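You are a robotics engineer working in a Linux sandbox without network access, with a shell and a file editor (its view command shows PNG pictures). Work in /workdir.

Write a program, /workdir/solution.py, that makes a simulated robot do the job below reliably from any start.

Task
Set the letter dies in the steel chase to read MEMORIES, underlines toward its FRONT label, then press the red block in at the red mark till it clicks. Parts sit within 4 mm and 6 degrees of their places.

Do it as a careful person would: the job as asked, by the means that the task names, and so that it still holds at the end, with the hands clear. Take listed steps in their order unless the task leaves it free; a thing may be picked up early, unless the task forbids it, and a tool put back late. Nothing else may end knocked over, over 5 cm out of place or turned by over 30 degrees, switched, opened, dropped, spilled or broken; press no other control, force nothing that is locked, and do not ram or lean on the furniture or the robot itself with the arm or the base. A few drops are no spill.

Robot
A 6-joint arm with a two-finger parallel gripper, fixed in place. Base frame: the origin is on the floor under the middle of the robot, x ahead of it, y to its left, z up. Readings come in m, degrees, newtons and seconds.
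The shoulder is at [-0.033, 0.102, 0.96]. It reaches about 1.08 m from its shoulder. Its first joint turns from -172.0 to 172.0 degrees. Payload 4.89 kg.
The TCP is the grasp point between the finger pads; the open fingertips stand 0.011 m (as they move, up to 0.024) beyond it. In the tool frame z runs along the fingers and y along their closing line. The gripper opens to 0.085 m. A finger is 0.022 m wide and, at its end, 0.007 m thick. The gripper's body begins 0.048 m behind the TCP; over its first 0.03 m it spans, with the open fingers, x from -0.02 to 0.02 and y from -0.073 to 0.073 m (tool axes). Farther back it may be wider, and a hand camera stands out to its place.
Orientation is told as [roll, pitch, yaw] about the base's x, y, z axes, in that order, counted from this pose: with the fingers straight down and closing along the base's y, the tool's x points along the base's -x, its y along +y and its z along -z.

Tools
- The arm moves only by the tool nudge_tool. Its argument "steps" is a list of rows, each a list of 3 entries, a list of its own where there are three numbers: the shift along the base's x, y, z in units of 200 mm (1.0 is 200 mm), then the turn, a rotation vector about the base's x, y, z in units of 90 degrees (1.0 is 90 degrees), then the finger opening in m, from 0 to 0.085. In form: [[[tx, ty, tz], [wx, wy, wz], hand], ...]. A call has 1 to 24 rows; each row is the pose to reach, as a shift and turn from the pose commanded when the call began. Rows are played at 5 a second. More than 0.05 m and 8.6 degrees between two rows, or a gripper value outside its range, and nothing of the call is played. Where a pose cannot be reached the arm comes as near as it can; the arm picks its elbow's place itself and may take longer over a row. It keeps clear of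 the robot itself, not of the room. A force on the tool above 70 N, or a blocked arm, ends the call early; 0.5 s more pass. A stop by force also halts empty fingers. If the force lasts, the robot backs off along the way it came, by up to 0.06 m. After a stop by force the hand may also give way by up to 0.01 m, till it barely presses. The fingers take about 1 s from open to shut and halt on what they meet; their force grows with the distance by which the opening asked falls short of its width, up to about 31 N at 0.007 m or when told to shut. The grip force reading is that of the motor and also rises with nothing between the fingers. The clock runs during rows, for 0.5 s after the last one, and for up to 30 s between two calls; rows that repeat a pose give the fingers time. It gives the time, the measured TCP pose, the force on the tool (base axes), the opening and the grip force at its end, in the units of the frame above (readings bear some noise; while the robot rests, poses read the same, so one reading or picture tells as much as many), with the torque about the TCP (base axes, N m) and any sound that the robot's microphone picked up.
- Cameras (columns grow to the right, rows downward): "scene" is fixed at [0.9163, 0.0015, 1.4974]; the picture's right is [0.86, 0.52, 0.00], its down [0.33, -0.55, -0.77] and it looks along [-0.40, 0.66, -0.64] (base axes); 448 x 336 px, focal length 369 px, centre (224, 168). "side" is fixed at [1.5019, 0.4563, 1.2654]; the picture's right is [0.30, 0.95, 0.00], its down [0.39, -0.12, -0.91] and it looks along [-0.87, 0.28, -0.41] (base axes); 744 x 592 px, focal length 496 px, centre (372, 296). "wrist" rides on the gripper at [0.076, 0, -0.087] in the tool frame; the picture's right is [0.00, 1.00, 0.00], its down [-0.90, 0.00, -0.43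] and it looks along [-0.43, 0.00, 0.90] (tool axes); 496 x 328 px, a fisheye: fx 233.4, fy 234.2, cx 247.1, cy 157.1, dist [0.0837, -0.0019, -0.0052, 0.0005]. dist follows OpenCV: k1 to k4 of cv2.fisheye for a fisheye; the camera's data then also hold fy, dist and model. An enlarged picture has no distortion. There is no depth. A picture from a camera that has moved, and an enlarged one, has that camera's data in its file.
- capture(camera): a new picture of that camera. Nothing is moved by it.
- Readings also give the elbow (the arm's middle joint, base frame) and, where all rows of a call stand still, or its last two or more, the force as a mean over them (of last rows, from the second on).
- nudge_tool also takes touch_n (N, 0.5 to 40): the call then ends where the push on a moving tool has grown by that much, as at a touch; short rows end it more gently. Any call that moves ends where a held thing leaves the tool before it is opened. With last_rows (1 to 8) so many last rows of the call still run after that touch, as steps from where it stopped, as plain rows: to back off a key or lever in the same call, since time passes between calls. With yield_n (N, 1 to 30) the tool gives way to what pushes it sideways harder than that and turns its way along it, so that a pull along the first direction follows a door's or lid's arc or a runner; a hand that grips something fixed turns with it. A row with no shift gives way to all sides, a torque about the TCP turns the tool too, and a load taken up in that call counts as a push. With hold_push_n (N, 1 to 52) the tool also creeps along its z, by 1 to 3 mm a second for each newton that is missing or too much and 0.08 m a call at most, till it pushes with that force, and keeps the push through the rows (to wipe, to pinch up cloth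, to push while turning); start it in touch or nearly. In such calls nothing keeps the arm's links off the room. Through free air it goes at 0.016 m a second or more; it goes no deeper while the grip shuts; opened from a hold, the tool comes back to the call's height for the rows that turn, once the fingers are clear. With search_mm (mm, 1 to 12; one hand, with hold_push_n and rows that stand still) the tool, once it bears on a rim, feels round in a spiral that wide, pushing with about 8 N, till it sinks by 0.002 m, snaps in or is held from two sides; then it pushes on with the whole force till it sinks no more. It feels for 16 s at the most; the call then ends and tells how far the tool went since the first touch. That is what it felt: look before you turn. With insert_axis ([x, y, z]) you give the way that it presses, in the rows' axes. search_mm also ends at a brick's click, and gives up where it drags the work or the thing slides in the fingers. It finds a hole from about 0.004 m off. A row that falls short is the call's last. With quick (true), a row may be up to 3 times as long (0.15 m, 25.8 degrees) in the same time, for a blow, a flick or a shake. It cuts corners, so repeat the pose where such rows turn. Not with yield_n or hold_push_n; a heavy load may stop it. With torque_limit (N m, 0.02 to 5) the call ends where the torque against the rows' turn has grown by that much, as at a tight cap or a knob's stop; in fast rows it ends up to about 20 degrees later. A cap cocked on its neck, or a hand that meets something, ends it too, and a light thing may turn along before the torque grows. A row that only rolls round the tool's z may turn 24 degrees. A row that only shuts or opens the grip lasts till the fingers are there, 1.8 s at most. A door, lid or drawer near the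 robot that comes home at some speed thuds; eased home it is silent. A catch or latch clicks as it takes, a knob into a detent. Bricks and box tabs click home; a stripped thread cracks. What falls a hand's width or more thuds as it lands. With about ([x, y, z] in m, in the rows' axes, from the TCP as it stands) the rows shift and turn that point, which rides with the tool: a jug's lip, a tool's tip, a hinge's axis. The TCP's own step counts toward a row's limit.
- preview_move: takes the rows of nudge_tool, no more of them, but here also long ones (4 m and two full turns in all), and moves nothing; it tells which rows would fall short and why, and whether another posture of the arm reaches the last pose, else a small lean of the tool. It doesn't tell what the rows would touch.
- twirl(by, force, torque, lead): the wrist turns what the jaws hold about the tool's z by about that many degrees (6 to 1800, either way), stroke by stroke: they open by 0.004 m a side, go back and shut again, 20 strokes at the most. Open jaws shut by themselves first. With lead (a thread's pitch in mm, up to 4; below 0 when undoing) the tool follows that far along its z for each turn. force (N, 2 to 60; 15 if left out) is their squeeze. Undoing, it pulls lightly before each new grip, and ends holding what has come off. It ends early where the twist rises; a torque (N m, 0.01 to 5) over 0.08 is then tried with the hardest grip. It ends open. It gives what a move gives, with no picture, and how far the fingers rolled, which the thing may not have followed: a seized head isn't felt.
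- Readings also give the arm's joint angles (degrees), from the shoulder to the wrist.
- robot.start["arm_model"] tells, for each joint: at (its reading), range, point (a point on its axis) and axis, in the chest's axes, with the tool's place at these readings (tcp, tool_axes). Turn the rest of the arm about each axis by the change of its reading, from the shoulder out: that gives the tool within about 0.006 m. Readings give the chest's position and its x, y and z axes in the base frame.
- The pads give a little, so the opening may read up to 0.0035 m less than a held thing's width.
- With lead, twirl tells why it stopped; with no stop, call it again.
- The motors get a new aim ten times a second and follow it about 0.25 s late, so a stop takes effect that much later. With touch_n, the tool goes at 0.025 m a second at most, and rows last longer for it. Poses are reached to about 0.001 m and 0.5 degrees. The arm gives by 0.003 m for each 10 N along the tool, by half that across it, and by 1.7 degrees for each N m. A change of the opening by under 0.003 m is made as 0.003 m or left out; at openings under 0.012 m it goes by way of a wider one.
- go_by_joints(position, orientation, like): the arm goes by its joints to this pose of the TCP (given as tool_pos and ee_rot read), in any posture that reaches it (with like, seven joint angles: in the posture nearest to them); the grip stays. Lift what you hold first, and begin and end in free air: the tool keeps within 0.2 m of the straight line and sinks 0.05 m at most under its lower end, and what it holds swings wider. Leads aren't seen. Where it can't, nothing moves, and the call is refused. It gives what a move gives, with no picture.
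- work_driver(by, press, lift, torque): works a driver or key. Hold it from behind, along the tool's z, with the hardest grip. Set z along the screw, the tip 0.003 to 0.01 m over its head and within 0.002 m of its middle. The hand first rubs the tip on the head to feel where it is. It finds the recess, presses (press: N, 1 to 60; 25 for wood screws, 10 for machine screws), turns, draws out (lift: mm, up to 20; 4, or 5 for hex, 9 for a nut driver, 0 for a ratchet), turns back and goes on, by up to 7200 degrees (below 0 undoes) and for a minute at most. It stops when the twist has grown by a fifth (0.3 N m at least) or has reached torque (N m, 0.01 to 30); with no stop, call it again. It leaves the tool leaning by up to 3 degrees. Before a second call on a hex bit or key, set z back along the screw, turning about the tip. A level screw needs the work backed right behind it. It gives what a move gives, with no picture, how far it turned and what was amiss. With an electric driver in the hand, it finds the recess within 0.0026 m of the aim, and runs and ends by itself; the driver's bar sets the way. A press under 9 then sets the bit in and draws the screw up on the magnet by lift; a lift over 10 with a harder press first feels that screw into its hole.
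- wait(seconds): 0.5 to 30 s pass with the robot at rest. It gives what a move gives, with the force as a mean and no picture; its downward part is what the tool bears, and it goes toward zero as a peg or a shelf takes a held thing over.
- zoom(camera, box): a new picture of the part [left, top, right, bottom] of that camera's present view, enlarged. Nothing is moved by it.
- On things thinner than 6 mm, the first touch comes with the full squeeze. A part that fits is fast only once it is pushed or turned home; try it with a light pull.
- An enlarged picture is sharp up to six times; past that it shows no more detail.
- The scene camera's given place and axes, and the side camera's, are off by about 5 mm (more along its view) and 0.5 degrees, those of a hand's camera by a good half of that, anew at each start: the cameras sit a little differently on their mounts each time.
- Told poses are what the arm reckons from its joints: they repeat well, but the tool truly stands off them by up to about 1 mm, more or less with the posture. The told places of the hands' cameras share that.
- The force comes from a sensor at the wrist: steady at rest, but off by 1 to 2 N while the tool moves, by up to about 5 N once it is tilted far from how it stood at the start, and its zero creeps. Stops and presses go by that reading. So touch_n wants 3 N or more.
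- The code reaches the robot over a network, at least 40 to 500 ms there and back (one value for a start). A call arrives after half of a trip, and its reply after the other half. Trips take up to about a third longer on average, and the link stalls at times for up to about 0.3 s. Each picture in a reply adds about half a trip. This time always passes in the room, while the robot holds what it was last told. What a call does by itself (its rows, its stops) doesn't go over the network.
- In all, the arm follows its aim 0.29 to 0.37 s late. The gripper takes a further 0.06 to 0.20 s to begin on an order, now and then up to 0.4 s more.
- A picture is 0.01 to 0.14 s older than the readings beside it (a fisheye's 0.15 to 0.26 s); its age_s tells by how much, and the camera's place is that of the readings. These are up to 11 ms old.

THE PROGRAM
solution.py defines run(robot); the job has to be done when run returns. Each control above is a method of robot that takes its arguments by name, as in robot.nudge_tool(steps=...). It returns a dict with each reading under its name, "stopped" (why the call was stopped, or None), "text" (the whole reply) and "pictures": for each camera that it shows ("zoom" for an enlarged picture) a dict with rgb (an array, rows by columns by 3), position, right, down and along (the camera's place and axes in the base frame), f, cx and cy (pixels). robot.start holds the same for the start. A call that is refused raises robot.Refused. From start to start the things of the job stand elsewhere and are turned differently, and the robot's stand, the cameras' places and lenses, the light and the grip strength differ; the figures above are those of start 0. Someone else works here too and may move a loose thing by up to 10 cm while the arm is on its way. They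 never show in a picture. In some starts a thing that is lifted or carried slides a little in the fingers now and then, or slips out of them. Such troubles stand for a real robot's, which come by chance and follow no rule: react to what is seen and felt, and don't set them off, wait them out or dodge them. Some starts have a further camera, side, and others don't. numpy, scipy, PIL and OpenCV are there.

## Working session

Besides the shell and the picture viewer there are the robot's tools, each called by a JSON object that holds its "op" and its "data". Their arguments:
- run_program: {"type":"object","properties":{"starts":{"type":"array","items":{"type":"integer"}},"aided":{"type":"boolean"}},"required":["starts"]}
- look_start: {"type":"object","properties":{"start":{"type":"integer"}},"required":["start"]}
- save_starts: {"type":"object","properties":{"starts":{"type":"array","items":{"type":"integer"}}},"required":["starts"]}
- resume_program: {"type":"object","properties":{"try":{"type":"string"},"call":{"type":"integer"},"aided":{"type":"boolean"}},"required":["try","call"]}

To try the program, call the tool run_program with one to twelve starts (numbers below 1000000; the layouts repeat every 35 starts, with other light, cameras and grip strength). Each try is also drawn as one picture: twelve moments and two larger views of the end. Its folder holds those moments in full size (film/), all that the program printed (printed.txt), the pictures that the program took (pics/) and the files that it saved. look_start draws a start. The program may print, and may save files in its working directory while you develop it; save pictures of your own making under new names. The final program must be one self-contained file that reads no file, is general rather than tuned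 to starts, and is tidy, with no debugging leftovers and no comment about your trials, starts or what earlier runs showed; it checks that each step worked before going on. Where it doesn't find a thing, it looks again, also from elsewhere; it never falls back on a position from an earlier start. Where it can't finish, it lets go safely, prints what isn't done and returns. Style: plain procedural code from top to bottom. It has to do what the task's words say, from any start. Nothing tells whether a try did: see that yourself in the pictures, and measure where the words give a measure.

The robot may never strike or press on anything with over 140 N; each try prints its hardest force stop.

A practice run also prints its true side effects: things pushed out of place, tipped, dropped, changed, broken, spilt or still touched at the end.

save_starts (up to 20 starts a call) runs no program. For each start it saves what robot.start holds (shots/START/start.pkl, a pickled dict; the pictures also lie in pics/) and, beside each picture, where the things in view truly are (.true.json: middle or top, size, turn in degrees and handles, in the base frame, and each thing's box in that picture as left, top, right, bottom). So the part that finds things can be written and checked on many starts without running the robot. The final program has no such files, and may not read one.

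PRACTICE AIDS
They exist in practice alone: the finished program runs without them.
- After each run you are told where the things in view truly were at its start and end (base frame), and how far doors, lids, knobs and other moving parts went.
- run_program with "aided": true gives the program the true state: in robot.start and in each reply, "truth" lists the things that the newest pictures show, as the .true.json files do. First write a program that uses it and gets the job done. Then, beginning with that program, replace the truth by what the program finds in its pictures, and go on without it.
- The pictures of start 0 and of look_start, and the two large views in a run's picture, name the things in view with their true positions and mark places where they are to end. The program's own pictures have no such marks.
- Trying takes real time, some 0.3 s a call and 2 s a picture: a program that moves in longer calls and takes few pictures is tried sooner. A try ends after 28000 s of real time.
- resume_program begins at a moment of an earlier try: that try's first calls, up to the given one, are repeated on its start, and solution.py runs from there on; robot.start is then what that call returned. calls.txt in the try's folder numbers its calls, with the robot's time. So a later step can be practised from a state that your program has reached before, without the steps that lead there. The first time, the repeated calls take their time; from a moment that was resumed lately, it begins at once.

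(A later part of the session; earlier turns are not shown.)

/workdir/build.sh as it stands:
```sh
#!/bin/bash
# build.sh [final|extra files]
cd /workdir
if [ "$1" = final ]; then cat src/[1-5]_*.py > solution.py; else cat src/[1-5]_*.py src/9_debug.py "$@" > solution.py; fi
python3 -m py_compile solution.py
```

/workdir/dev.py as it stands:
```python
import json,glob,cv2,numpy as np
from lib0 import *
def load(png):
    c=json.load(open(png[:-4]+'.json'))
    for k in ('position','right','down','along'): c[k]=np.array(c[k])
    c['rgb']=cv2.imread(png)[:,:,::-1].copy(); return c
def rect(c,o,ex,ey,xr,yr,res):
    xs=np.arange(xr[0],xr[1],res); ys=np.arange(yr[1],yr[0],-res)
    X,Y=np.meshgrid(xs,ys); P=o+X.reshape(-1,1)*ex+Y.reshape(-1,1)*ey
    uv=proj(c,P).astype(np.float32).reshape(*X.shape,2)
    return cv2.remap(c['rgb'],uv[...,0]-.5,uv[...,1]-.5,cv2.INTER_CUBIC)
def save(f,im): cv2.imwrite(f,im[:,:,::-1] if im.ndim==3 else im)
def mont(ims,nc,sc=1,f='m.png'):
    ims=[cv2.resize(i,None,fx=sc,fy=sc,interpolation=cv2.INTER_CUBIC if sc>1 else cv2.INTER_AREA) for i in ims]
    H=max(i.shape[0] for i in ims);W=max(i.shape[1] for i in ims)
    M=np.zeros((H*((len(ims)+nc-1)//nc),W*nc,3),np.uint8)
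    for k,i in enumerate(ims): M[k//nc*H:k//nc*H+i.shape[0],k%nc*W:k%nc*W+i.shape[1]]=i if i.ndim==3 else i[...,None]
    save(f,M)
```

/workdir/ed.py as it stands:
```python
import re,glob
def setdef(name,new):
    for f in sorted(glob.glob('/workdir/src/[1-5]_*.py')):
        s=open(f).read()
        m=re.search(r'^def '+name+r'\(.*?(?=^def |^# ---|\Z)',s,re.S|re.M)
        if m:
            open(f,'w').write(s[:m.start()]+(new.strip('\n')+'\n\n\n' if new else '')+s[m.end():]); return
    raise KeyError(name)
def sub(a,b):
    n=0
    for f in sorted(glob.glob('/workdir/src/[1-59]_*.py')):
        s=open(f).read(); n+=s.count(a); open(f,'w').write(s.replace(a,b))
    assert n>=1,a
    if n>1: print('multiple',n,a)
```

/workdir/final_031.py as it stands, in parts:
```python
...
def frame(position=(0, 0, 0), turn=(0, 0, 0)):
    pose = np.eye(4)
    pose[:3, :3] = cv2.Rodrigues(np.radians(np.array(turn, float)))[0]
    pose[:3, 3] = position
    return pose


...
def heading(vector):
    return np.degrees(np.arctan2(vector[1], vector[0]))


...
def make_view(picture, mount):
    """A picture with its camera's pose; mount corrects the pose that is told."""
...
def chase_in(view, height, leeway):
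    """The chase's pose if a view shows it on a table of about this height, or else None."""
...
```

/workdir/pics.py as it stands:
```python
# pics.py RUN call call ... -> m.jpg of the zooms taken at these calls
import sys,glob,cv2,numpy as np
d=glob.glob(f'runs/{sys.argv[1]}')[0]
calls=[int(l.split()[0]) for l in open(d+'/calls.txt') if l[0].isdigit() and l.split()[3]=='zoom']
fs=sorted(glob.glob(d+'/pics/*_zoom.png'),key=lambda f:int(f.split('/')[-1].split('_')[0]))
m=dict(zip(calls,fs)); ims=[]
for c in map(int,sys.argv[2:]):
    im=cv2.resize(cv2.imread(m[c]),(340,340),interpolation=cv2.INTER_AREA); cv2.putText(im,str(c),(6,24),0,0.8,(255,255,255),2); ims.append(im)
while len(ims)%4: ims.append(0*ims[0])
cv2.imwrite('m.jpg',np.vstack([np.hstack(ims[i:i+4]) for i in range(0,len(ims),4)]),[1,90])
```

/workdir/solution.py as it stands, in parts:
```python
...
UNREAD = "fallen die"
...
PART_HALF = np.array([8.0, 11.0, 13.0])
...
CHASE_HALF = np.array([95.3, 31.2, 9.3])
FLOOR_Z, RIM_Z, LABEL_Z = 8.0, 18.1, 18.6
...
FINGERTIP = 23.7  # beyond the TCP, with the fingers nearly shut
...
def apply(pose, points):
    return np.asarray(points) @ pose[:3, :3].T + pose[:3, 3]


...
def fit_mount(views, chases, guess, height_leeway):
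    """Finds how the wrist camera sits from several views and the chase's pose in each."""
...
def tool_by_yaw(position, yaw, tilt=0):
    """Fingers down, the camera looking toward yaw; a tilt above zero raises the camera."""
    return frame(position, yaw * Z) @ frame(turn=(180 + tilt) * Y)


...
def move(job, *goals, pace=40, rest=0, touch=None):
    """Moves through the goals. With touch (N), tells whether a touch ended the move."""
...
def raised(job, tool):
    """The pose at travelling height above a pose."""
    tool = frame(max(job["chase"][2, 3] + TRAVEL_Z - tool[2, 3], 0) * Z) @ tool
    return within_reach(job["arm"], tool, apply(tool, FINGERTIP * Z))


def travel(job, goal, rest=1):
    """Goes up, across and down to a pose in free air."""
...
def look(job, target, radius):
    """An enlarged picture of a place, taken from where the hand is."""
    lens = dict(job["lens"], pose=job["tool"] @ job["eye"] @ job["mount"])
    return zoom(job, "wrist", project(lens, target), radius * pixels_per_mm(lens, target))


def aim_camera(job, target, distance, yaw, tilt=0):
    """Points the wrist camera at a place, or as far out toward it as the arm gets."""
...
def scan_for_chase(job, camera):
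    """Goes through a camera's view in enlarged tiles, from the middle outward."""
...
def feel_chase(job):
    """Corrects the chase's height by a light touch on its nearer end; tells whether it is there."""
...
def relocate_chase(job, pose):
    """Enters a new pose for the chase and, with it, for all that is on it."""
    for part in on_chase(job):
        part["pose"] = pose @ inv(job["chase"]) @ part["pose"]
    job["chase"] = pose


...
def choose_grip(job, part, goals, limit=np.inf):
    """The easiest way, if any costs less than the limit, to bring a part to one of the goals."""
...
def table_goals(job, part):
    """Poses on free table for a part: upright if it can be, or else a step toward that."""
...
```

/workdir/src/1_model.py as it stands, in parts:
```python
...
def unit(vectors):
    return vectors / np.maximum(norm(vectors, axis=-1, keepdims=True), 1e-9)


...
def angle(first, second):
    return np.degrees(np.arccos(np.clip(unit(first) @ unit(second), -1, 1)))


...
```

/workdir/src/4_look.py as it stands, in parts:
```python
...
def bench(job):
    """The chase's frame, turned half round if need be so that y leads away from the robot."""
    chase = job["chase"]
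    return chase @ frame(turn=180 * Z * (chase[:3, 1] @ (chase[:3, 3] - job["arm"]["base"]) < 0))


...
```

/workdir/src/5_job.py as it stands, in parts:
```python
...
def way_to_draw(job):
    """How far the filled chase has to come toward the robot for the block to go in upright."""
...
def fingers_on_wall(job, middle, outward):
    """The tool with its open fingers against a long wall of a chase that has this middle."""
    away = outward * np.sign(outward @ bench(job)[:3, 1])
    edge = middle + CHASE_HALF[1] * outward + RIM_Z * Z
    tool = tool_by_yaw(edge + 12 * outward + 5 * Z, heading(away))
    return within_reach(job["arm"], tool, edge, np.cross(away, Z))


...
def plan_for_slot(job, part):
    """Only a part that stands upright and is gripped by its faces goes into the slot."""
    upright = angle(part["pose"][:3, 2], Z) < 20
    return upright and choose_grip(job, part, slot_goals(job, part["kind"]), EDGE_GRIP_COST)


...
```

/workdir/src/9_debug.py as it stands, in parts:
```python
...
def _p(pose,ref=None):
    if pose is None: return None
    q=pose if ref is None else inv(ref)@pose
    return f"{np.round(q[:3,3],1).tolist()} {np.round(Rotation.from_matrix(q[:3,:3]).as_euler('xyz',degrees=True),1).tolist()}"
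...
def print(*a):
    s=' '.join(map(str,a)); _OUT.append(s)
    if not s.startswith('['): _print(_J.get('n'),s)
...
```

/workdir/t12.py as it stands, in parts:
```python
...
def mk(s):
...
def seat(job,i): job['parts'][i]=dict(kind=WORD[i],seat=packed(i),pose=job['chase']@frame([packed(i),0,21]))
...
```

View /workdir/runs/031_start3597/film.png

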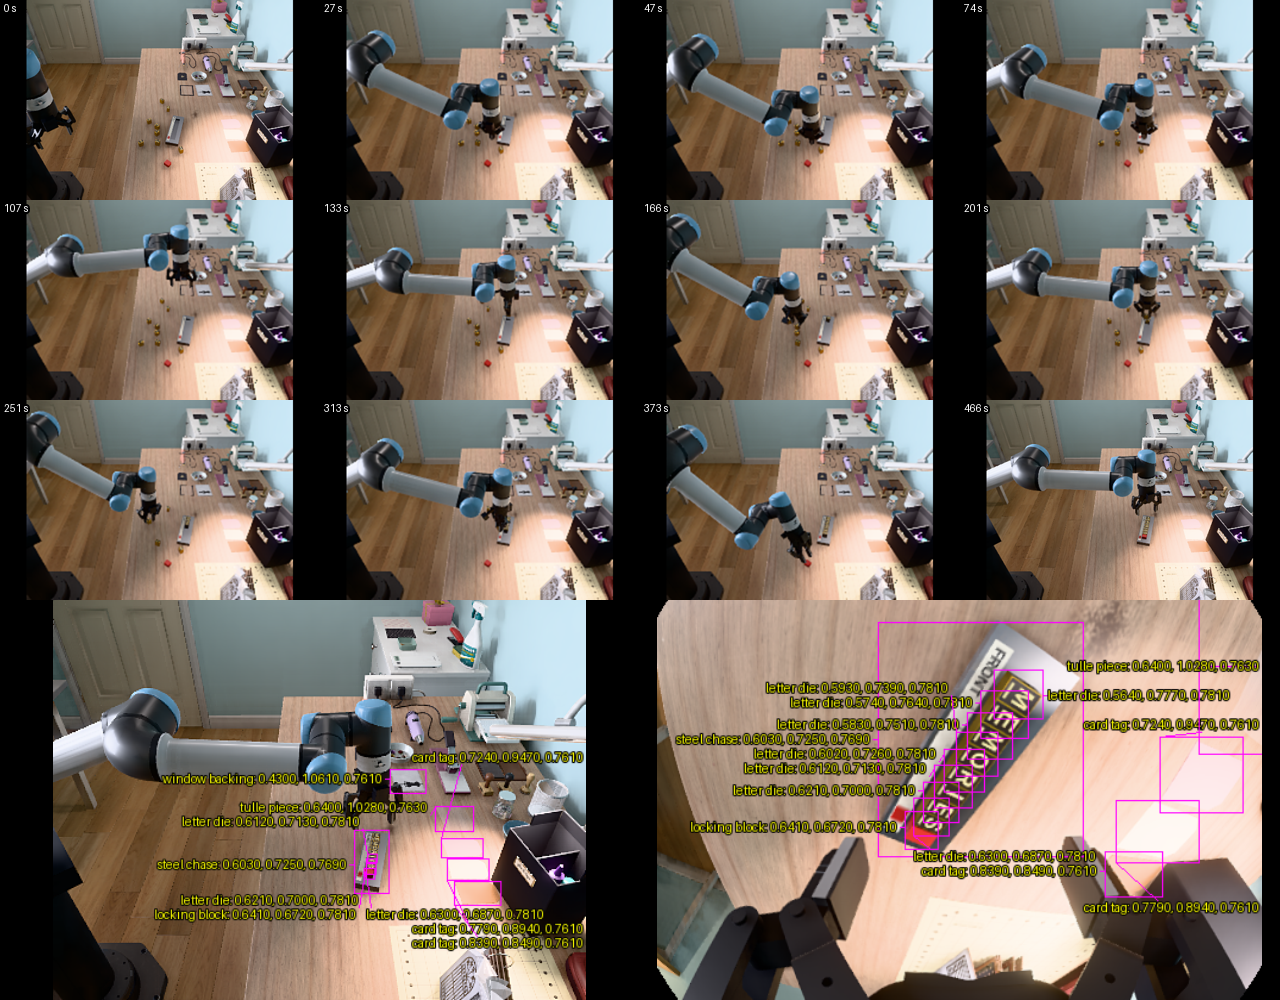

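```bash
cd /workdir && python3 pics.py 031_start3597 1 3 5 7 9 11 21 23 && cat > t24.py <<'EOF'
import glob,json,cv2,numpy as np
from final_031 import *
d='runs/031_start3597'
calls=[int(l.split()[0]) for l in open(d+'/calls.txt') if l[0].isdigit() and l.split()[3]=='zoom']
fs=sorted(glob.glob(d+'/pics/*_zoom.png'),key=lambda f:int(f.split('/')[-1].split('_')[0]))
for c,f in list(zip(calls,fs))[:12]:
    j=json.load(open(f[:-4]+'.json')); j['rgb']=cv2.imread(f)[...,::-1]
    v=make_view(j,frame()); p=chase_in(v,760,40)
    print(c,'camera',np.round(v['pose'][:3,3]),'chase',None if p is None else (np.round(p[:3,3],1),round(heading(p[:3,0]),1)))
EOF
python3 t24.py
```

```text
1 camera [1098.  130. 1595.] chase (array([559.4, 686.7, 755.7]), np.float64(-54.1))
3 camera [ 370.  550. 1101.] chase (array([567. , 684.9, 758.9]), np.float64(-54.1))
5 camera [601. 595. 977.] chase (array([565.2, 680.8, 759.4]), np.float64(-54.1))
7 camera [483. 559. 914.] chase (array([566.5, 683.8, 759.3]), np.float64(-53.9))
9 camera [500. 689. 988.] chase (array([568.6, 684.1, 758.7]), np.float64(-54.0))
11 camera [526. 769. 976.] chase (array([571.1, 681.9, 758.8]), np.float64(-54.1))
21 camera [1098.  130. 1595.] chase (array([593. , 731.1, 755. ]), np.float64(-53.9))
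23 camera [ 404.  593. 1103.] chase (array([601.7, 728.1, 758.7]), np.float64(-53.8))
25 camera [635. 637. 975.] chase (array([599.7, 724.4, 759.5]), np.float64(-53.8))
27 camera [516. 602. 913.] chase (array([600.4, 727.7, 759.5]), np.float64(-53.7))
29 camera [522. 714. 983.] chase (array([603.2, 728.3, 759.2]), np.float64(-53.7))
31 camera [552. 802. 979.] chase (array([605.7, 725.4, 758.9]), np.float64(-53.7))
```

View /workdir/m.jpg

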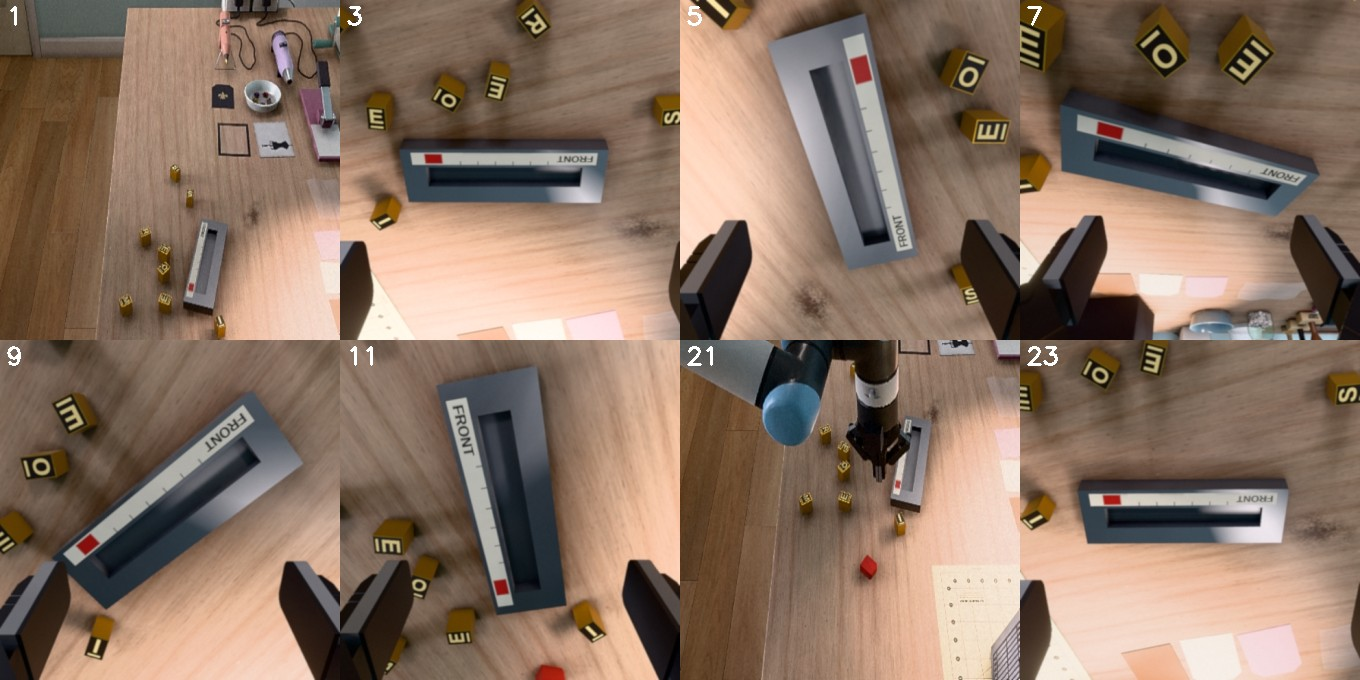

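```bash
cd /workdir; cat t21.py; awk '$4=="zoom"{printf "%s(%d) ",$1,$2}' runs/031_start3231/calls.txt
```

```text
exec(open('off.py').read())
import json,glob
d='runs/025_start2006'
calls=[int(l.split()[0]) for l in open(d+'/calls.txt') if l[0].isdigit() and l.split()[3]=='zoom']
m=dict(zip(calls,sorted(glob.glob(d+'/pics/*_zoom.png'),key=lambda f:int(f.split('/')[-1].split('_')[0]))))
load=lambda f: dict(json.load(open(f[:-3]+'json')),rgb=cv2.imread(f)[...,::-1])
class Rb:
    start=pickle.load(open('shots/11/start.pkl','rb')); q=list(calls)
    def zoom(s,**k): s.n=s.q.pop(0); return dict(pictures=dict(zoom=load(m[s.n])))
robot=Rb(); robot.start['pictures'].update({f.split('_')[-1][:-4]:load(f) for f in glob.glob(d+'/pics/000_s*.png')})
def move(job,*goals,**k): job['tool']=goals[-1]
job = dict(robot=robot, arm=measure_arm(robot.start), mount=frame(), opening=WIDE,chase=None, parts=[], misses=[], failed_grips=[], held=None, clicks=0, closed=0)
note(job, robot.start); job["home"] = job["tool"][:3, 3]; job["lens"] = make_view(robot.start["pictures"]["wrist"], frame()); job["eye"] = inv(job["tool"]) @ job["lens"]["told"]
import traceback
try: find_chase(job)
finally: print(robot.n,_p(job['chase']))
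robot.q=[c for c in calls if c>=192]
survey(job); print(robot.n,[(p['kind'],_p(p['pose'],job['chase'])) for p in job['parts'] if p.get('seat',99)>20])
S=[p for p in job['parts'] if p['kind']=='S'][0]
for c in (202,213):
    robot.q=[c]; S['pose'][:3,3]=at_height(make_view(load(m[c]),job['mount']),[248,248],773); S=inspect(job,S,0); print(c,_p(S['pose']),bool(plan_for_slot(job,S)))
pickle.dump({k:v for k,v in job.items() if k!='robot'},open('job2006.pkl','wb'))
1(0) 3(6) 5(11) 7(15) 9(20) 11(24) 16(36) 18(39) 20(45) 22(52) 23(55) 24(58) 26(62) 31(71) 38(83) 45(99) 47(102) 54(113) 56(116) 58(121) 60(129) 61(131) 62(134) 64(138) 70(151) 76(163) 78(166) 85(177) 87(181) 89(186) 91(194) 92(196) 93(200) 95(205) 97(210) 99(215) 101(219) 103(221) 105(224) 107(228) 113(249) 120(264) 122(266) 124(270) 126(273) 128(276) 137(301) 139(304) 141(309) 143(318) 144(321) 145(324) 147(329) 148(331) 149(333) 152(342) 153(343) 154(346) 156(350) 158(354) 160(356) 162(359) 168(376) 174(389) 176(392) 181(402) 188(414) 195(432) 197(435) 202(446) 209(458) 216(476) 218(480) 223(491) 230(503) 232(507) 240(527) 242(529) 247(538) 254(550) 261(568) 263(571) 268(581) 275(592) 282(610) 284(614) 286(617) 288(620) 290(623) 293(629) 295(632) 297(638) 299(646) 300(649) 301(652) 303(657) 304(659) 305(660) 308(670) 309(671) 310(673) 312(677) 314(680) 316(684) 318(687) 320(690) 323(698) 325(702) 327(707) 329(716) 330(717) 331(720) 333(725) 334(727) 335(729) 338(738) 339(740) 340(742) 342(746) 344(750) 346(753) 348(757) 350(760) 353(768) 355(771) 357(777) 359(785) 360(787) 361(790) 363(795) 364(796) 365(797) 368(806) 369(807) 370(809) 372(813) 374(816) 376(820) 378(823) 380(827) 383(834) 385(837) 387(842) 389(851) 390(853) 391(856) 393(861) 394(863) 395(865) 398(874) 399(876) 400(878) 402(884) 404(887) 406(891)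 408(894) 410(897) 413(904) 415(908) 417(913) 419(923) 420(925) 421(928) 423(933) 424(935) 425(936) 428(945) 429(947) 430(948) 432(953) 434(956) 436(960) 438(963) 440(966) 443(973) 445(976) 447(982) 449(991) 450(994) 451(997) 453(1002) 454(1004) 455(1005) 458(1015) 459(1016) 460(1018) 462(1023) 464(1026) 466(1030) 468(1033) 470(1036) 473(1044) 475(1047) 477(1053) 479(1062) 480(1065) 481(1068) 483(1073) 484(1074) 485(1076) 488(1085) 489(1087) 490(1089) 492(1094) 494(1097) 496(1101) 498(1104) 500(1107) 503(1115) 505(1119) 507(1124) 509(1133) 510(1136) 511(1139) 513(1144) 515(1146) 517(1149) 519(1152) 522(1158) 524(1162) 526(1167) 528(1176) 529(1177) 530(1180) 532(1185) 533(1187) 534(1188) 537(1197) 538(1198) 539(1200) 541(1204) 543(1208) 545(1211) 547(1214) 549(1218) 552(1225) 554(1229) 556(1234) 558(1242) 559(1244) 560(1247) 562(1252) 563(1254) 564(1255) 567(1264) 568(1265) 569(1267) 571(1272) 573(1275) 575(1279) 577(1282) 579(1285) 582(1293) 584(1297) 586(1302) 588(1311) 589(1315) 590(1317) 592(1322) 593(1324) 594(1326) 597(1335) 598(1337) 599(1339) 601(1344) 603(1347) 605(1351) 607(1354) 609(1357) 612(1365) 614(1369) 616(1374) 618(1383) 619(1385) 620(1387) 622(1393) 623(1394) 624(1396) 627(1405) 628(1407) 629(1409) 631(1413) 633(1417) 635(1420) 637(1423) 639(1427) 645(1446) 651(1458) 653(1462) 655(1466) 657(1469) 659(1471) 661(1474) 667(1491) 673(1504) 675(1507) 681(1522) 687(1533) 689(1536) 694(1545) 701(1556) 708(1574) 710(1577) 715(1586) 722(1597) 729(1615) 731(1618) 733(1621) 735(1624) 743(1644) 745(1647) 747(1650) 749(1653) 751(1656) 757(1675) 763(1685) 765(1689) 767(1692) 769(1694) 775(1711) 781(1724) 783(1728) 785(1731) 787(1734) 793(1752) 797(1760) 809(1786) 811(1790) 813(1795) 821(1818) 823(1820) 825(1824) 827(1830) 
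```

View /workdir/runs/031_start3231/film.png

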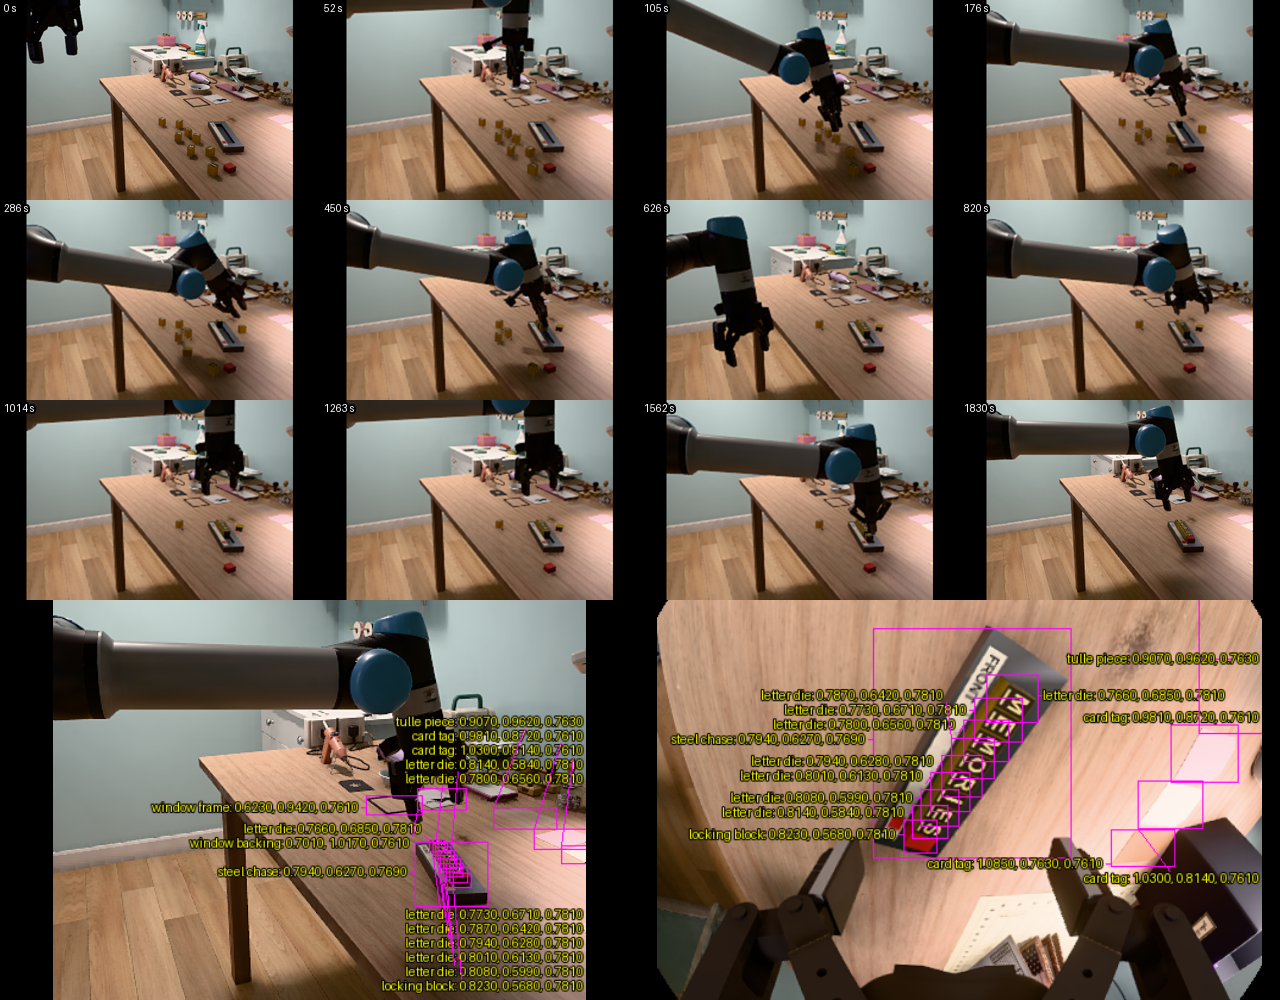

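```bash
cd /workdir && python3 pics.py 031_start3231 261 268 275 282 284 286 290 293 312 314 316 318 320 639 645 653
```

```text
(no output)
```

View /workdir/m.jpg

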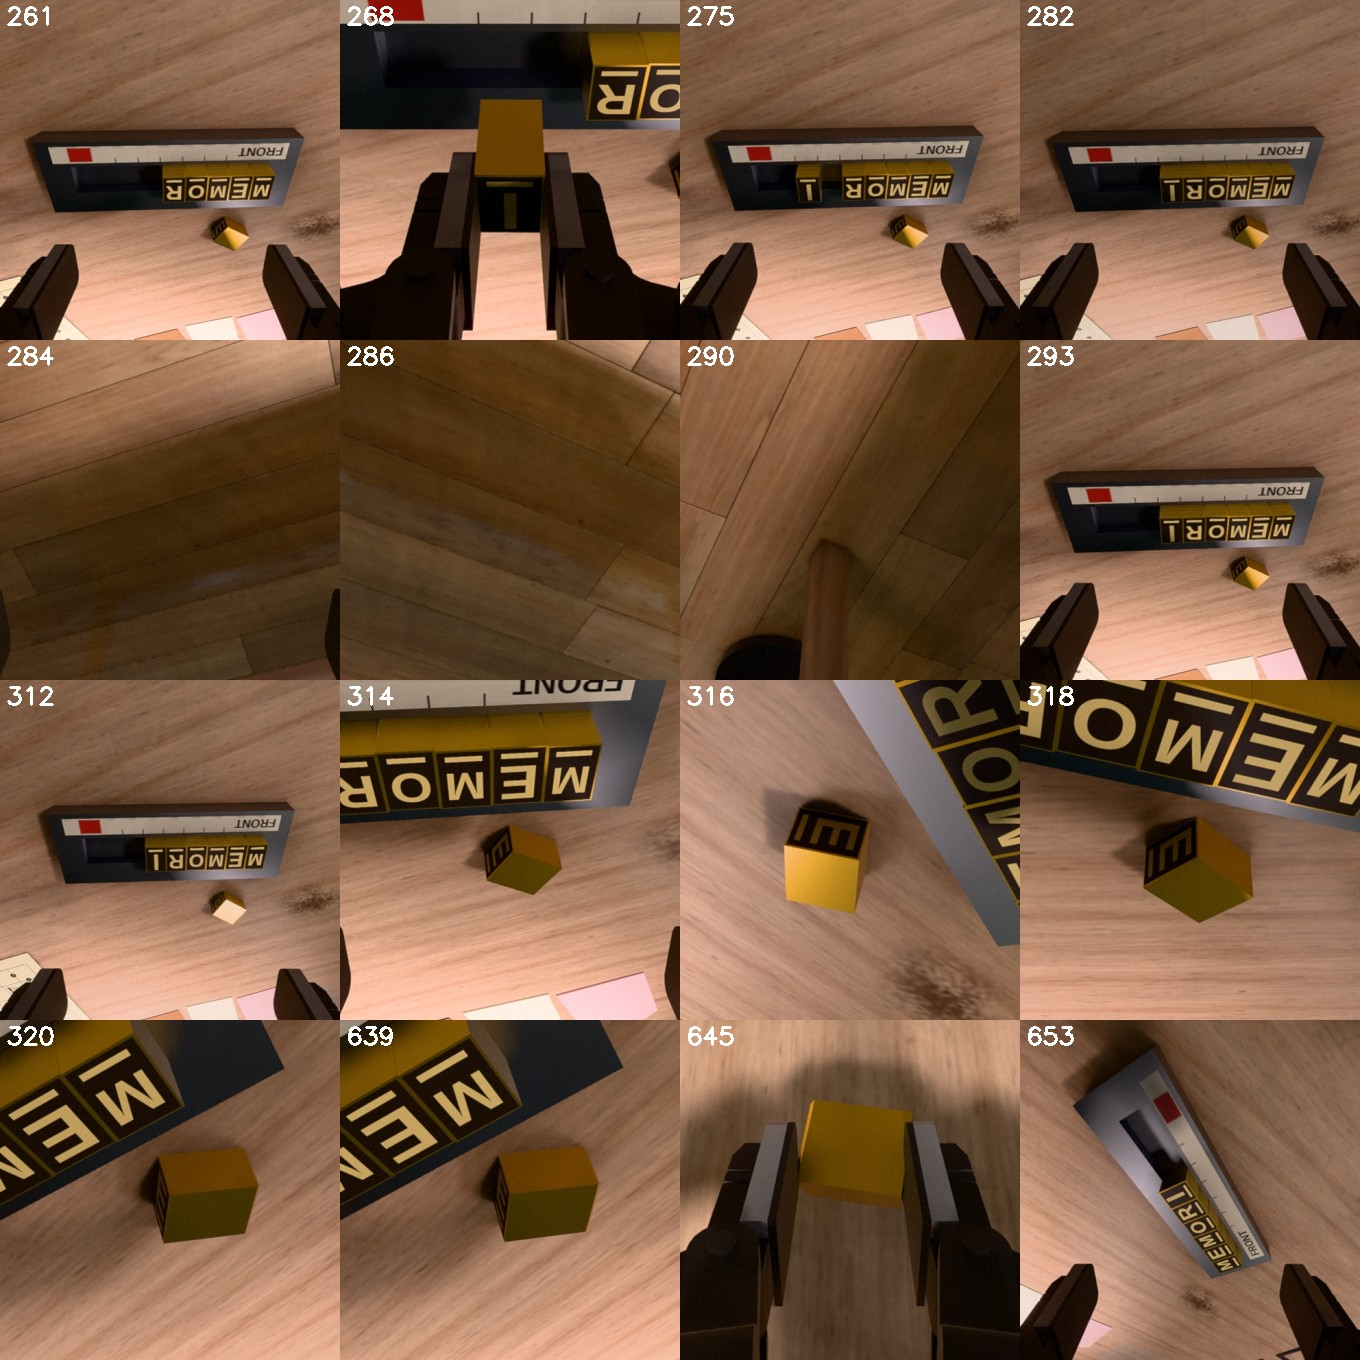

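```bash
cd /workdir; cat t20.py; cat off.py; cat tab.py; cat probe_lib.py
```

```text
exec(open('t12.py').read().split("if __name__")[0])
for s in (1,3,4,11,13,14,19,21,25,33):
    job=mk(s)
    for i in range(8): seat(job,i)
    b=job['parts'][8]; b['pose']=frame([*b['pose'][:2,3],773],heading(job['chase'][:3,0])*Z)
    w=way_to_draw(job); relocate_chase(job,frame(-w*bench(job)[:3,1])@job['chase'])
    p=plan_for_slot(job,b)
    print(s,w,np.round(apply(inv(bench(job)),b['pose'][:3,3])[:2]),p and (round(angle(p['goal'][:3,2],Z)),round(angle((p['goal']@p['grip'])[:3,2],-Z)),float(p['width'])))
import glob,pickle,time,sys,copy
exec(''.join(open(f).read() for f in sorted(glob.glob('/workdir/src/[1-5]_*.py'))))
from dev import mont
import warnings; warnings.filterwarnings('ignore',message='Gimbal')
def _p(pose,ref=None):
    if pose is None: return None
    q=pose if ref is None else inv(ref)@pose
    return f"{np.round(q[:3,3],1).tolist()} {np.round(Rotation.from_matrix(q[:3,:3]).as_euler('xyz',degrees=True),1).tolist()}"
def looks(pat,who=None):
    for f in sorted(glob.glob(f'/workdir/runs/{pat}*/looks.pkl')):
        for l in pickle.load(open(f,'rb')):
            if who and who not in l['who']: continue
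            l['run']=f.split('/')[-2]
            l['view']['rgb']=np.float32(cv2.imdecode(l['jpg'],1)[...,::-1]).copy(); l['view']['hidden']=np.float32(cv2.imdecode(l['hid'],0))
            l['view']['depth']=0*l['view']['hidden']+FAR
            yield l
def draw(view,items,txt=''):
    im=np.uint8(view['rgb']).copy()
    for kind,pose,col in items:
        E=part_edges(kind,apply(inv(pose),view['pose'][:3,3])) if kind else chase_edges()
        for e in E:
            p=(project(view,apply(pose,e))-.5)*16; cv2.line(im,tuple(map(int,p[0])),tuple(map(int,p[1])),col,1,cv2.LINE_AA,4)
    cv2.putText(im,txt,(4,18),0,.6,(0,255,255),2)
    return im
def wrapped(d): return (d+180)%360-180
import json,pickle,glob,numpy as np
def things(s):
    th={}
    for f in sorted(glob.glob(f'shots/{s}/pics/*.true.json')):
        for t in json.load(open(f))['things']: th[(t['name'],tuple(t['centre']))]=t
    return list(th.values())
if __name__=='__main__':
  for s in range(35):
    d=pickle.load(open(f'shots/{s}/start.pkl','rb')); th=things(s)
    b=np.array(d['arm_model']['point'][0][:2]); ch=[t for t in th if t['name']=='steel chase'][0]
    c=np.array(ch['centre'][:2]); y=np.radians(ch['yaw']); E=np.array([[np.cos(y),np.sin(y)],[-np.sin(y),np.cos(y)]])
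    P=np.array([t['centre'][:2] for t in th if t['name']=='letter die']+[t['centre'][:2] for t in th if t['name']=='locking block']); L=(P-c)@E.T
    D=np.linalg.norm(P[:,None]-P,axis=2)+np.eye(len(P)); r=np.linalg.norm(P-b,axis=1)
    gap=np.linalg.norm(np.maximum(np.abs(L)-[.095,.031],0),axis=1).min()
    print(s,b,'slot r',np.round([np.linalg.norm(c+k*.065*E[0]-b) for k in(-1,1)],3),'skew',round((np.degrees(y-np.arctan2(*(c-b)[::-1]))+180)%180-90),'die r',r[:8].min().round(2),r[:8].max().round(3),'blk',r[8].round(3),'sep',D.min().round(3),'gap',gap.round(3),'x',L[:,0].min().round(2),L[:,0].max().round(2),'y',L[:,1].min().round(2),L[:,1].max().round(2))

def probe_setup(robot):
    global truth_of, show
    job = dict(robot=robot, mount=frame(), parts=[], misses=[], failed_grips=[], held=None, clicks=0, closed=0)
    job['arm']=measure_arm(robot.start) if 'arm_model' in robot.start else None
    note(job, robot.start); job['opening']=0
    job['last']=robot.start
    T=robot.start.get('truth') or []
    if not any('block' in t['name'] for t in T) or not any('chase' in t['name'] for t in T):
        T=robot.capture(camera='wrist')['truth']; job['last']=dict(robot.start,truth=T)
    ch=[t for t in T if 'chase' in t['name']][0]
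    job['chase']=frame([ch['centre'][0]*1000,ch['centre'][1]*1000,760],ch['yaw']*Z)
    return job
_note=note
def note(job,reply):
    job['last']=reply; _note(job,reply)
def show(job,tag):
    w=job['last']; T=w.get('truth') or []; C=inv(job['chase'])
    loc=lambda p: np.round(apply(C,np.array(p)*1000),1).tolist()
    q=C@job['tool']@frame(turn=180*Y)
    extra=[l for l in w['text'].split('\n') if not l.startswith(('time','tool_pos','ee_rot','wrist_','mean force','width','gripper_f','joint','elbow','chest'))]
    print(tag,'tip',np.round(apply(C@job['tool'],FINGERTIP*Z),1).tolist(),np.round(Rotation.from_matrix(q[:3,:3]).as_euler('xyz',degrees=True),1).tolist(),'w',round(job['width'],1),'F',np.round(C[:3,:3]@w['wrist_force'],1).tolist(),
          [(t['name'][-5:],loc(t['centre']),t.get('tilt')) for t in T if 'block' in t['name'] or 'letter die' in t['name'] and t.get('tilt',0)>2],[e[:110] for e in extra])
```

```bash
cd /workdir && cat t12.py | head -30; nproc; cat > t25.py <<'EOF'
exec(open('t12.py').read().split("if __name__")[0])
from multiprocessing import Pool
def one(a):
    s,extra=a
    job=mk(s); b=job['arm']['base']
    job['chase']=frame(extra*unit((job['chase'][:3,3]-b)*[1,1,0]))@job['chase']
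    out=[]
    for i in range(8):
        d=job['parts'][i]
        d['pose']=frame([*(b[:2]+720*unit((job['chase'][:3,3]-b)[:2])),773],heading(job['chase'][:3,0])*Z)
        keep=job['parts']; job['parts']=[p for p in keep if 'seat' in p or p is d]
        p=plan_for_slot(job,d) if i in (0,1,4,7) else 0
        job['parts']=keep
        if i in (0,1,4,7): out.append(p and round(angle((p['goal']@p['grip'])[:3,2],-Z)))
        seat(job,i)
    w=way_to_draw(job)
    try: lean=round(angle(fingers_on_wall(job,job['chase'][:3,3]+8*bench(job)[:3,1],bench(job)[:3,1])[:3,2],-Z))
    except RuntimeError: lean=None
    return s,extra,round(norm((job['chase'][:3,3]-b)[:2])),out,'draw',w,lean
if __name__=='__main__':
    with Pool(6) as P:
        for r in P.imap(one,[(s,e) for s in (11,14,13,21) for e in (0,30,60,100)]): print(*r)
    print(sorted(round(norm((mk(s)['chase'][:3,3]-mk(s)['arm']['base'])[:2])) for s in range(35)))
EOF
time OMP_NUM_THREADS=1 python3 t25.py
```

```text
exec(open('off.py').read())
from tab import things
rng=np.random.default_rng(1)
def mk(s):
    d=pickle.load(open(f'shots/{s}/start.pkl','rb')); th=things(s)
    job=dict(arm=measure_arm(d),clicks=0,parts=[],misses=[],failed_grips=[]); note(job,d); job['eye']=inv(job['tool'])@make_view(d['pictures']['wrist'],frame())['told']
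    ch=[t for t in th if t['name']=='steel chase'][0]; job['chase']=frame([*1000*np.array(ch['centre'][:2]),760],ch['yaw']*Z)
    dies=[t for t in th if t['name']=='letter die']
    job['parts']=[dict(kind=k,pose=frame([*1000*np.array(t['centre'][:2]),773],t['yaw']*Z)) for k,t in zip(WORD,dies)]
    b=[t for t in th if t['name']=='locking block'][0]
    job['parts'].append(dict(kind=BLOCK,pose=frame(1000*np.array(b['centre']),b['yaw']*Z)@frame(turn=b['tilt']*-Y)))
    pl=[p['pose'][:3,3] for p in job['parts']]+list(apply(job['chase'],grid((-1,1),(-1,1),[0])*CHASE_HALF)); job['ground']=cv2.convexHull(np.float32(pl)[:,:2].copy())
    return job
def seat(job,i): job['parts'][i]=dict(kind=WORD[i],seat=packed(i),pose=job['chase']@frame([packed(i),0,21]))
def route(job,part,kind):
    out=''
    for k in range(5):
        if part['kind']==UNREAD and part['pose'][2,2]>.99 and not over_chase(job,part['pose'][:3,3]): part['kind']=kind
        r=part['kind']!=UNREAD and plan_for_slot(job,part)
        if r:
            l=round(angle(r['goal'][:3,2],Z)); t=round(angle((r['goal']@r['grip'])[:3,2],-Z))
            return out+('W' if r['width']>19 else 'n')+(str(t) if t else '')+(f'L{l}' if l else '')+('!' if r['cost']>20 else '')
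        r=choose_grip(job,part,table_goals(job,part))
        if not r: return out+'NONE'
        out+='t' if np.abs(r['grip'][:3,1]).max()>.9999 else 'e'; part['pose']=laid_flat(r['goal'],760)
    return out+'LOOP'
if __name__=='__main__':
  for s in range(35):
    job=mk(s); o=[]; t=time.time()
    for i in range(9):
2
11 0 966 [20, 20, 15, 15] draw 50 29
11 30 996 [30, 25, 21, 20] draw 85 42
11 60 1026 [None, None, 30, 30] draw 115 None
11 100 1066 [None, None, None, None] draw 145 None
14 0 974 [20, 20, 20, 20] draw 75 31
14 30 1004 [25, 25, 25, 25] draw 105 44
14 60 1034 [None, None, None, 35] draw 135 None
14 100 1074 [None, None, None, None] draw 145 None
13 0 903 [0, 0, 0, 10] draw 35 11
13 30 933 [5, 10, 10, 15] draw 70 19
13 60 963 [10, 15, 20, 25] draw 105 29
13 100 1003 [20, 21, 30, 40] draw 145 47
21 0 892 [10, 5, 0, 0] draw 0 8
21 30 922 [15, 10, 10, 0] draw 0 17
21 60 952 [25, 20, 15, 10] draw 0 27
21 100 992 [45, 35, 25, 15] draw 65 None
[774, 776, 778, 779, 783, 803, 803, 807, 809, 811, 813, 817, 820, 827, 829, 836, 838, 843, 846, 850, 855, 857, 861, 866, 866, 882, 884, 886, 892, 893, 903, 909, 913, 966, 974]
real	0m7.441s
user	0m13.710s
sys	0m0.150s
```

```bash
cd /workdir && cp -r src src_031 && python3 - <<'EOF'
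from ed import *
setdef('find_chase', '''
def sight_chase(job, turn, tilt, distance, radius=110, leeway=15):
    """A view of the chase's place from one side, and the chase's pose in it or else None."""
    middle = apply(job["chase"], LABEL_Z * Z)
    aim_camera(job, middle, distance, heading(bench(job)[:3, 1]) + turn, tilt)
    view = look(job, middle, radius)
    return view, chase_in(view, job["chase"][2, 3], leeway)


def measure_chase(job, radius):
    """Measures the chase and the wrist camera's mounting; tells whether that has worked."""
    # The hand keeps its height until its own camera has borne the sighting out.
    aloft = (0, -10, 1.2 * (job["home"][2] - job["chase"][2, 3]) + 30, radius, 60)
    stations = [aloft, (75, 0, 220), (20, -22, 200), (-40, 8, 220), (-100, 0, 220)]
    views, poses = [], []
    for station in stations:
        view, pose = sight_chase(job, *station)
        if pose is not None:
            job["chase"] = pose
            views.append(view)
            poses.append(pose)
        elif not views:
            break
    if len(views) < 4:
        return False
    _, job["chase"], met = fit_mount(views, poses, poses[0], 10)
    if met > 0.7 and feel_chase(job):
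        # The touch counts only if the chase has not been moved in the meantime.
        for station in stations[2:4]:
            _, pose = sight_chase(job, *station)
            if pose is not None and norm((pose - job["chase"])[:2, 3]) < 15:
                job["mount"], job["chase"], _ = fit_mount(views, poses, job["chase"], 0)
                return True
    job["chase"] = poses[-1]
    return False


def find_chase(job):
    """Follows up each sighting of the chase, a second time with a wider look."""
    for job["chase"] in chase_sightings(job):
        if measure_chase(job, 150) or measure_chase(job, 220):
            return
    raise RuntimeError("the chase is not to be found")
''')
setdef('chase_sightings', '''
def chase_sightings(job):
    """Where the fixed cameras see the chase, and then all cameras as the hand turns about."""
    fixed = [camera for camera in ("scene", "side") if camera in job["robot"].start["pictures"]]
    for camera in fixed:
        yield from scan_for_chase(job, camera)
    for turn in (0, 50, -50, 100, -100):
        yaw = heading(job["home"] - job["arm"]["base"]) + turn
        move(job, tool_by_yaw(job["home"], yaw, -20), rest=1)
        for camera in ["wrist"] + fixed:
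            yield from scan_for_chase(job, camera)
''')
EOF
# how far single-view chase poses lie from the fitted one (for the 15 mm check)
python3 - <<'EOF'
import glob,re,numpy as np
w=[]
for f in sorted(glob.glob('/workdir/runs/*/log.txt')):
    P=[]
    for l in open(f):
        if '] chase_in ' in l: P.append(eval(re.search(r'chase_in (\[.*?\])',l)[1]))
        if '] fit_mount ' in l:
            c=eval(re.findall(r'\[[-0-9., ]+\]',l)[2]); 
            if len(P)>=4: w.append(max(np.hypot(p[0]-c[0],p[1]-c[1]) for p in P[-3:-1]))
            break
print(len(w),np.round(np.sort(w)[-12:],1),np.round(np.mean(w),1))
EOF
cat > t26.py <<'EOF'
exec(open('t12.py').read().split("if __name__")[0])
from multiprocessing import Pool
def one(s):
    rng=np.random.default_rng(s); n=np.zeros(4,int); ys=[]
    for k in range(30):
        job=mk(s); m=rng.integers(1,8)
        for i in range(m): seat(job,i)
        R=frame(turn=rng.uniform(0,360)*Z)@frame(turn=[90*X,-90*X,90*Y,-90*Y,90*Y,0*X][rng.integers(6)])
        ext=PART_HALF@np.abs(R[1,:3]); gap=rng.uniform(.5,25)
        R[:3,3]=[rng.uniform(-80,60),CHASE_HALF[1]+ext+gap,PART_HALF@np.abs(R[2,:3])]
        p=job['parts'][m]=dict(kind=UNREAD,pose=bench(job)@R)
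        ok=lambda: bool(choose_grip(job,p,table_goals(job,p)))
        if not ok():
            n[0]+=1; ys.append(round(gap))
            keep=job['parts']; job['parts']=[q for q in keep if 'seat' not in q]; n[1]+=not ok(); job['parts']=keep
            for j in (2,3):
                relocate_chase(job,frame(-20*bench(job)[:3,1])@job['chase']); n[j]+=not ok()
    return s,n,ys
if __name__=='__main__':
    with Pool(2) as P:
        for r in P.imap(one,(11,14,13,25,21,1,0,8)): print(*r,flush=True)
EOF
echo 'layout [no grip, without row, drawn 20, drawn 40] gaps'; time OMP_NUM_THREADS=1 timeout 560 python3 t26.py
```

```text
55 [ 5.4  5.4  5.5  5.6  5.8  5.9  6.3  6.4  8.8 10.6 19.  22.2] 4.2
layout [no grip, without row, drawn 20, drawn 40] gaps
11 [1 0 0 0] [2]
14 [1 1 0 0] [10]
13 [0 0 0 0] []
25 [0 0 0 0] []
21 [0 0 0 0] []
1 [0 0 0 0] []
0 [0 0 0 0] []
8 [0 0 0 0] []
real	0m39.616s
user	1m15.065s
sys	0m0.212s
```

```bash
cd /workdir && python3 - <<'EOF'
import glob,re,numpy as np
for f in sorted(glob.glob('/workdir/runs/*/log.txt')):
    P=[]
    for l in open(f):
        if '] chase_in ' in l: P.append(eval(re.search(r'chase_in (\[.*?\])',l)[1]))
        if '] fit_mount ' in l:
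            c=eval(re.findall(r'\[[-0-9., ]+\]',l)[2]); d=[round(float(np.hypot(p[0]-c[0],p[1]-c[1])),1) for p in P]
            if len(P)>=4 and max(d[-3:-1])>8: print(f,d,l[:150].strip())
            break
EOF
cat > h_move.py <<'EOF'

# HARNESS: shove the chase before the first touch, without telling the program
_feel=feel_chase; _done=[]
def feel_chase(job):
    if not _done:
        _done.append(1)
        near=min((-1,1),key=lambda s:norm(apply(job['chase'],87*s*X)-job['arm']['base']))
        along=round(job['chase'][0,3])>700
        out=-near*job['chase'][:3,0] if along else -bench(job)[:3,1]
        way=45 if along else 95
        edge=job['chase'][:3,3]+(-40 if along else 0)*out+(FLOOR_Z+4+FINGERTIP)*Z
        t=tool_by_yaw(edge,heading(bench(job)[:3,0])); job['opening']=0
        travel(job,frame(30*Z)@t,rest=4); move(job,t,pace=4,touch=6)
        move(job,frame(-(way+(22 if along else 5))*out)@t,pace=4,touch=38); move(job,frame(4*out)@job['tool'],pace=3); move(job,raised(job,job['tool']),pace=10)
    r=_feel(job); print('FEEL',r,_p(job['chase'])); return r
def survey(job):
    print('FOUND',_p(job['chase']),'mount',_p(job['mount'])); raise RuntimeError('the harness ends here')
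EOF
./build.sh h_move.py
```

```text
/workdir/runs/014_start46/log.txt [10.6, 2.2, 1.3, 2.9, 22.2, 3.7] [11 20.0s] fit_mount [-2.7, 3.0, -4.8] [0.1, 0.1, -0.2] [795.3, 627.2, 764.4] [0.0, 0.0, -64.1] 0.90 cpu 0.1
/workdir/runs/014_start49/log.txt [7.3, 7.8, 5.9, 8.8, 6.8] [26 40.9s] fit_mount [-3.2, 0.6, -11.2] [0.4, 0.3, 0.2] [786.2, 649.0, 760.4] [0.0, 0.0, -48.3] 0.98 cpu 0.1
/workdir/runs/014_start81/log.txt [6.9, 2.1, 1.2, 4.3, 19.0, 3.3] [14 30.4s] fit_mount [-2.1, 3.0, -8.6] [-0.2, 0.3, 0.0] [795.3, 626.8, 760.3] [0.0, 0.0, -64.0] 0.87 cpu 0.1
/workdir/runs/030_start3199/log.txt [6.6, 10.3, 7.6, 10.6, 9.9, 9.4] [11 23.1s] fit_mount [-3.1, -2.8, -10.8] [-0.0, -0.3, -0.5] [785.4, 649.0, 760.4] [0.0, 0.0, -48.2] 0.97 cpu 0.1
```

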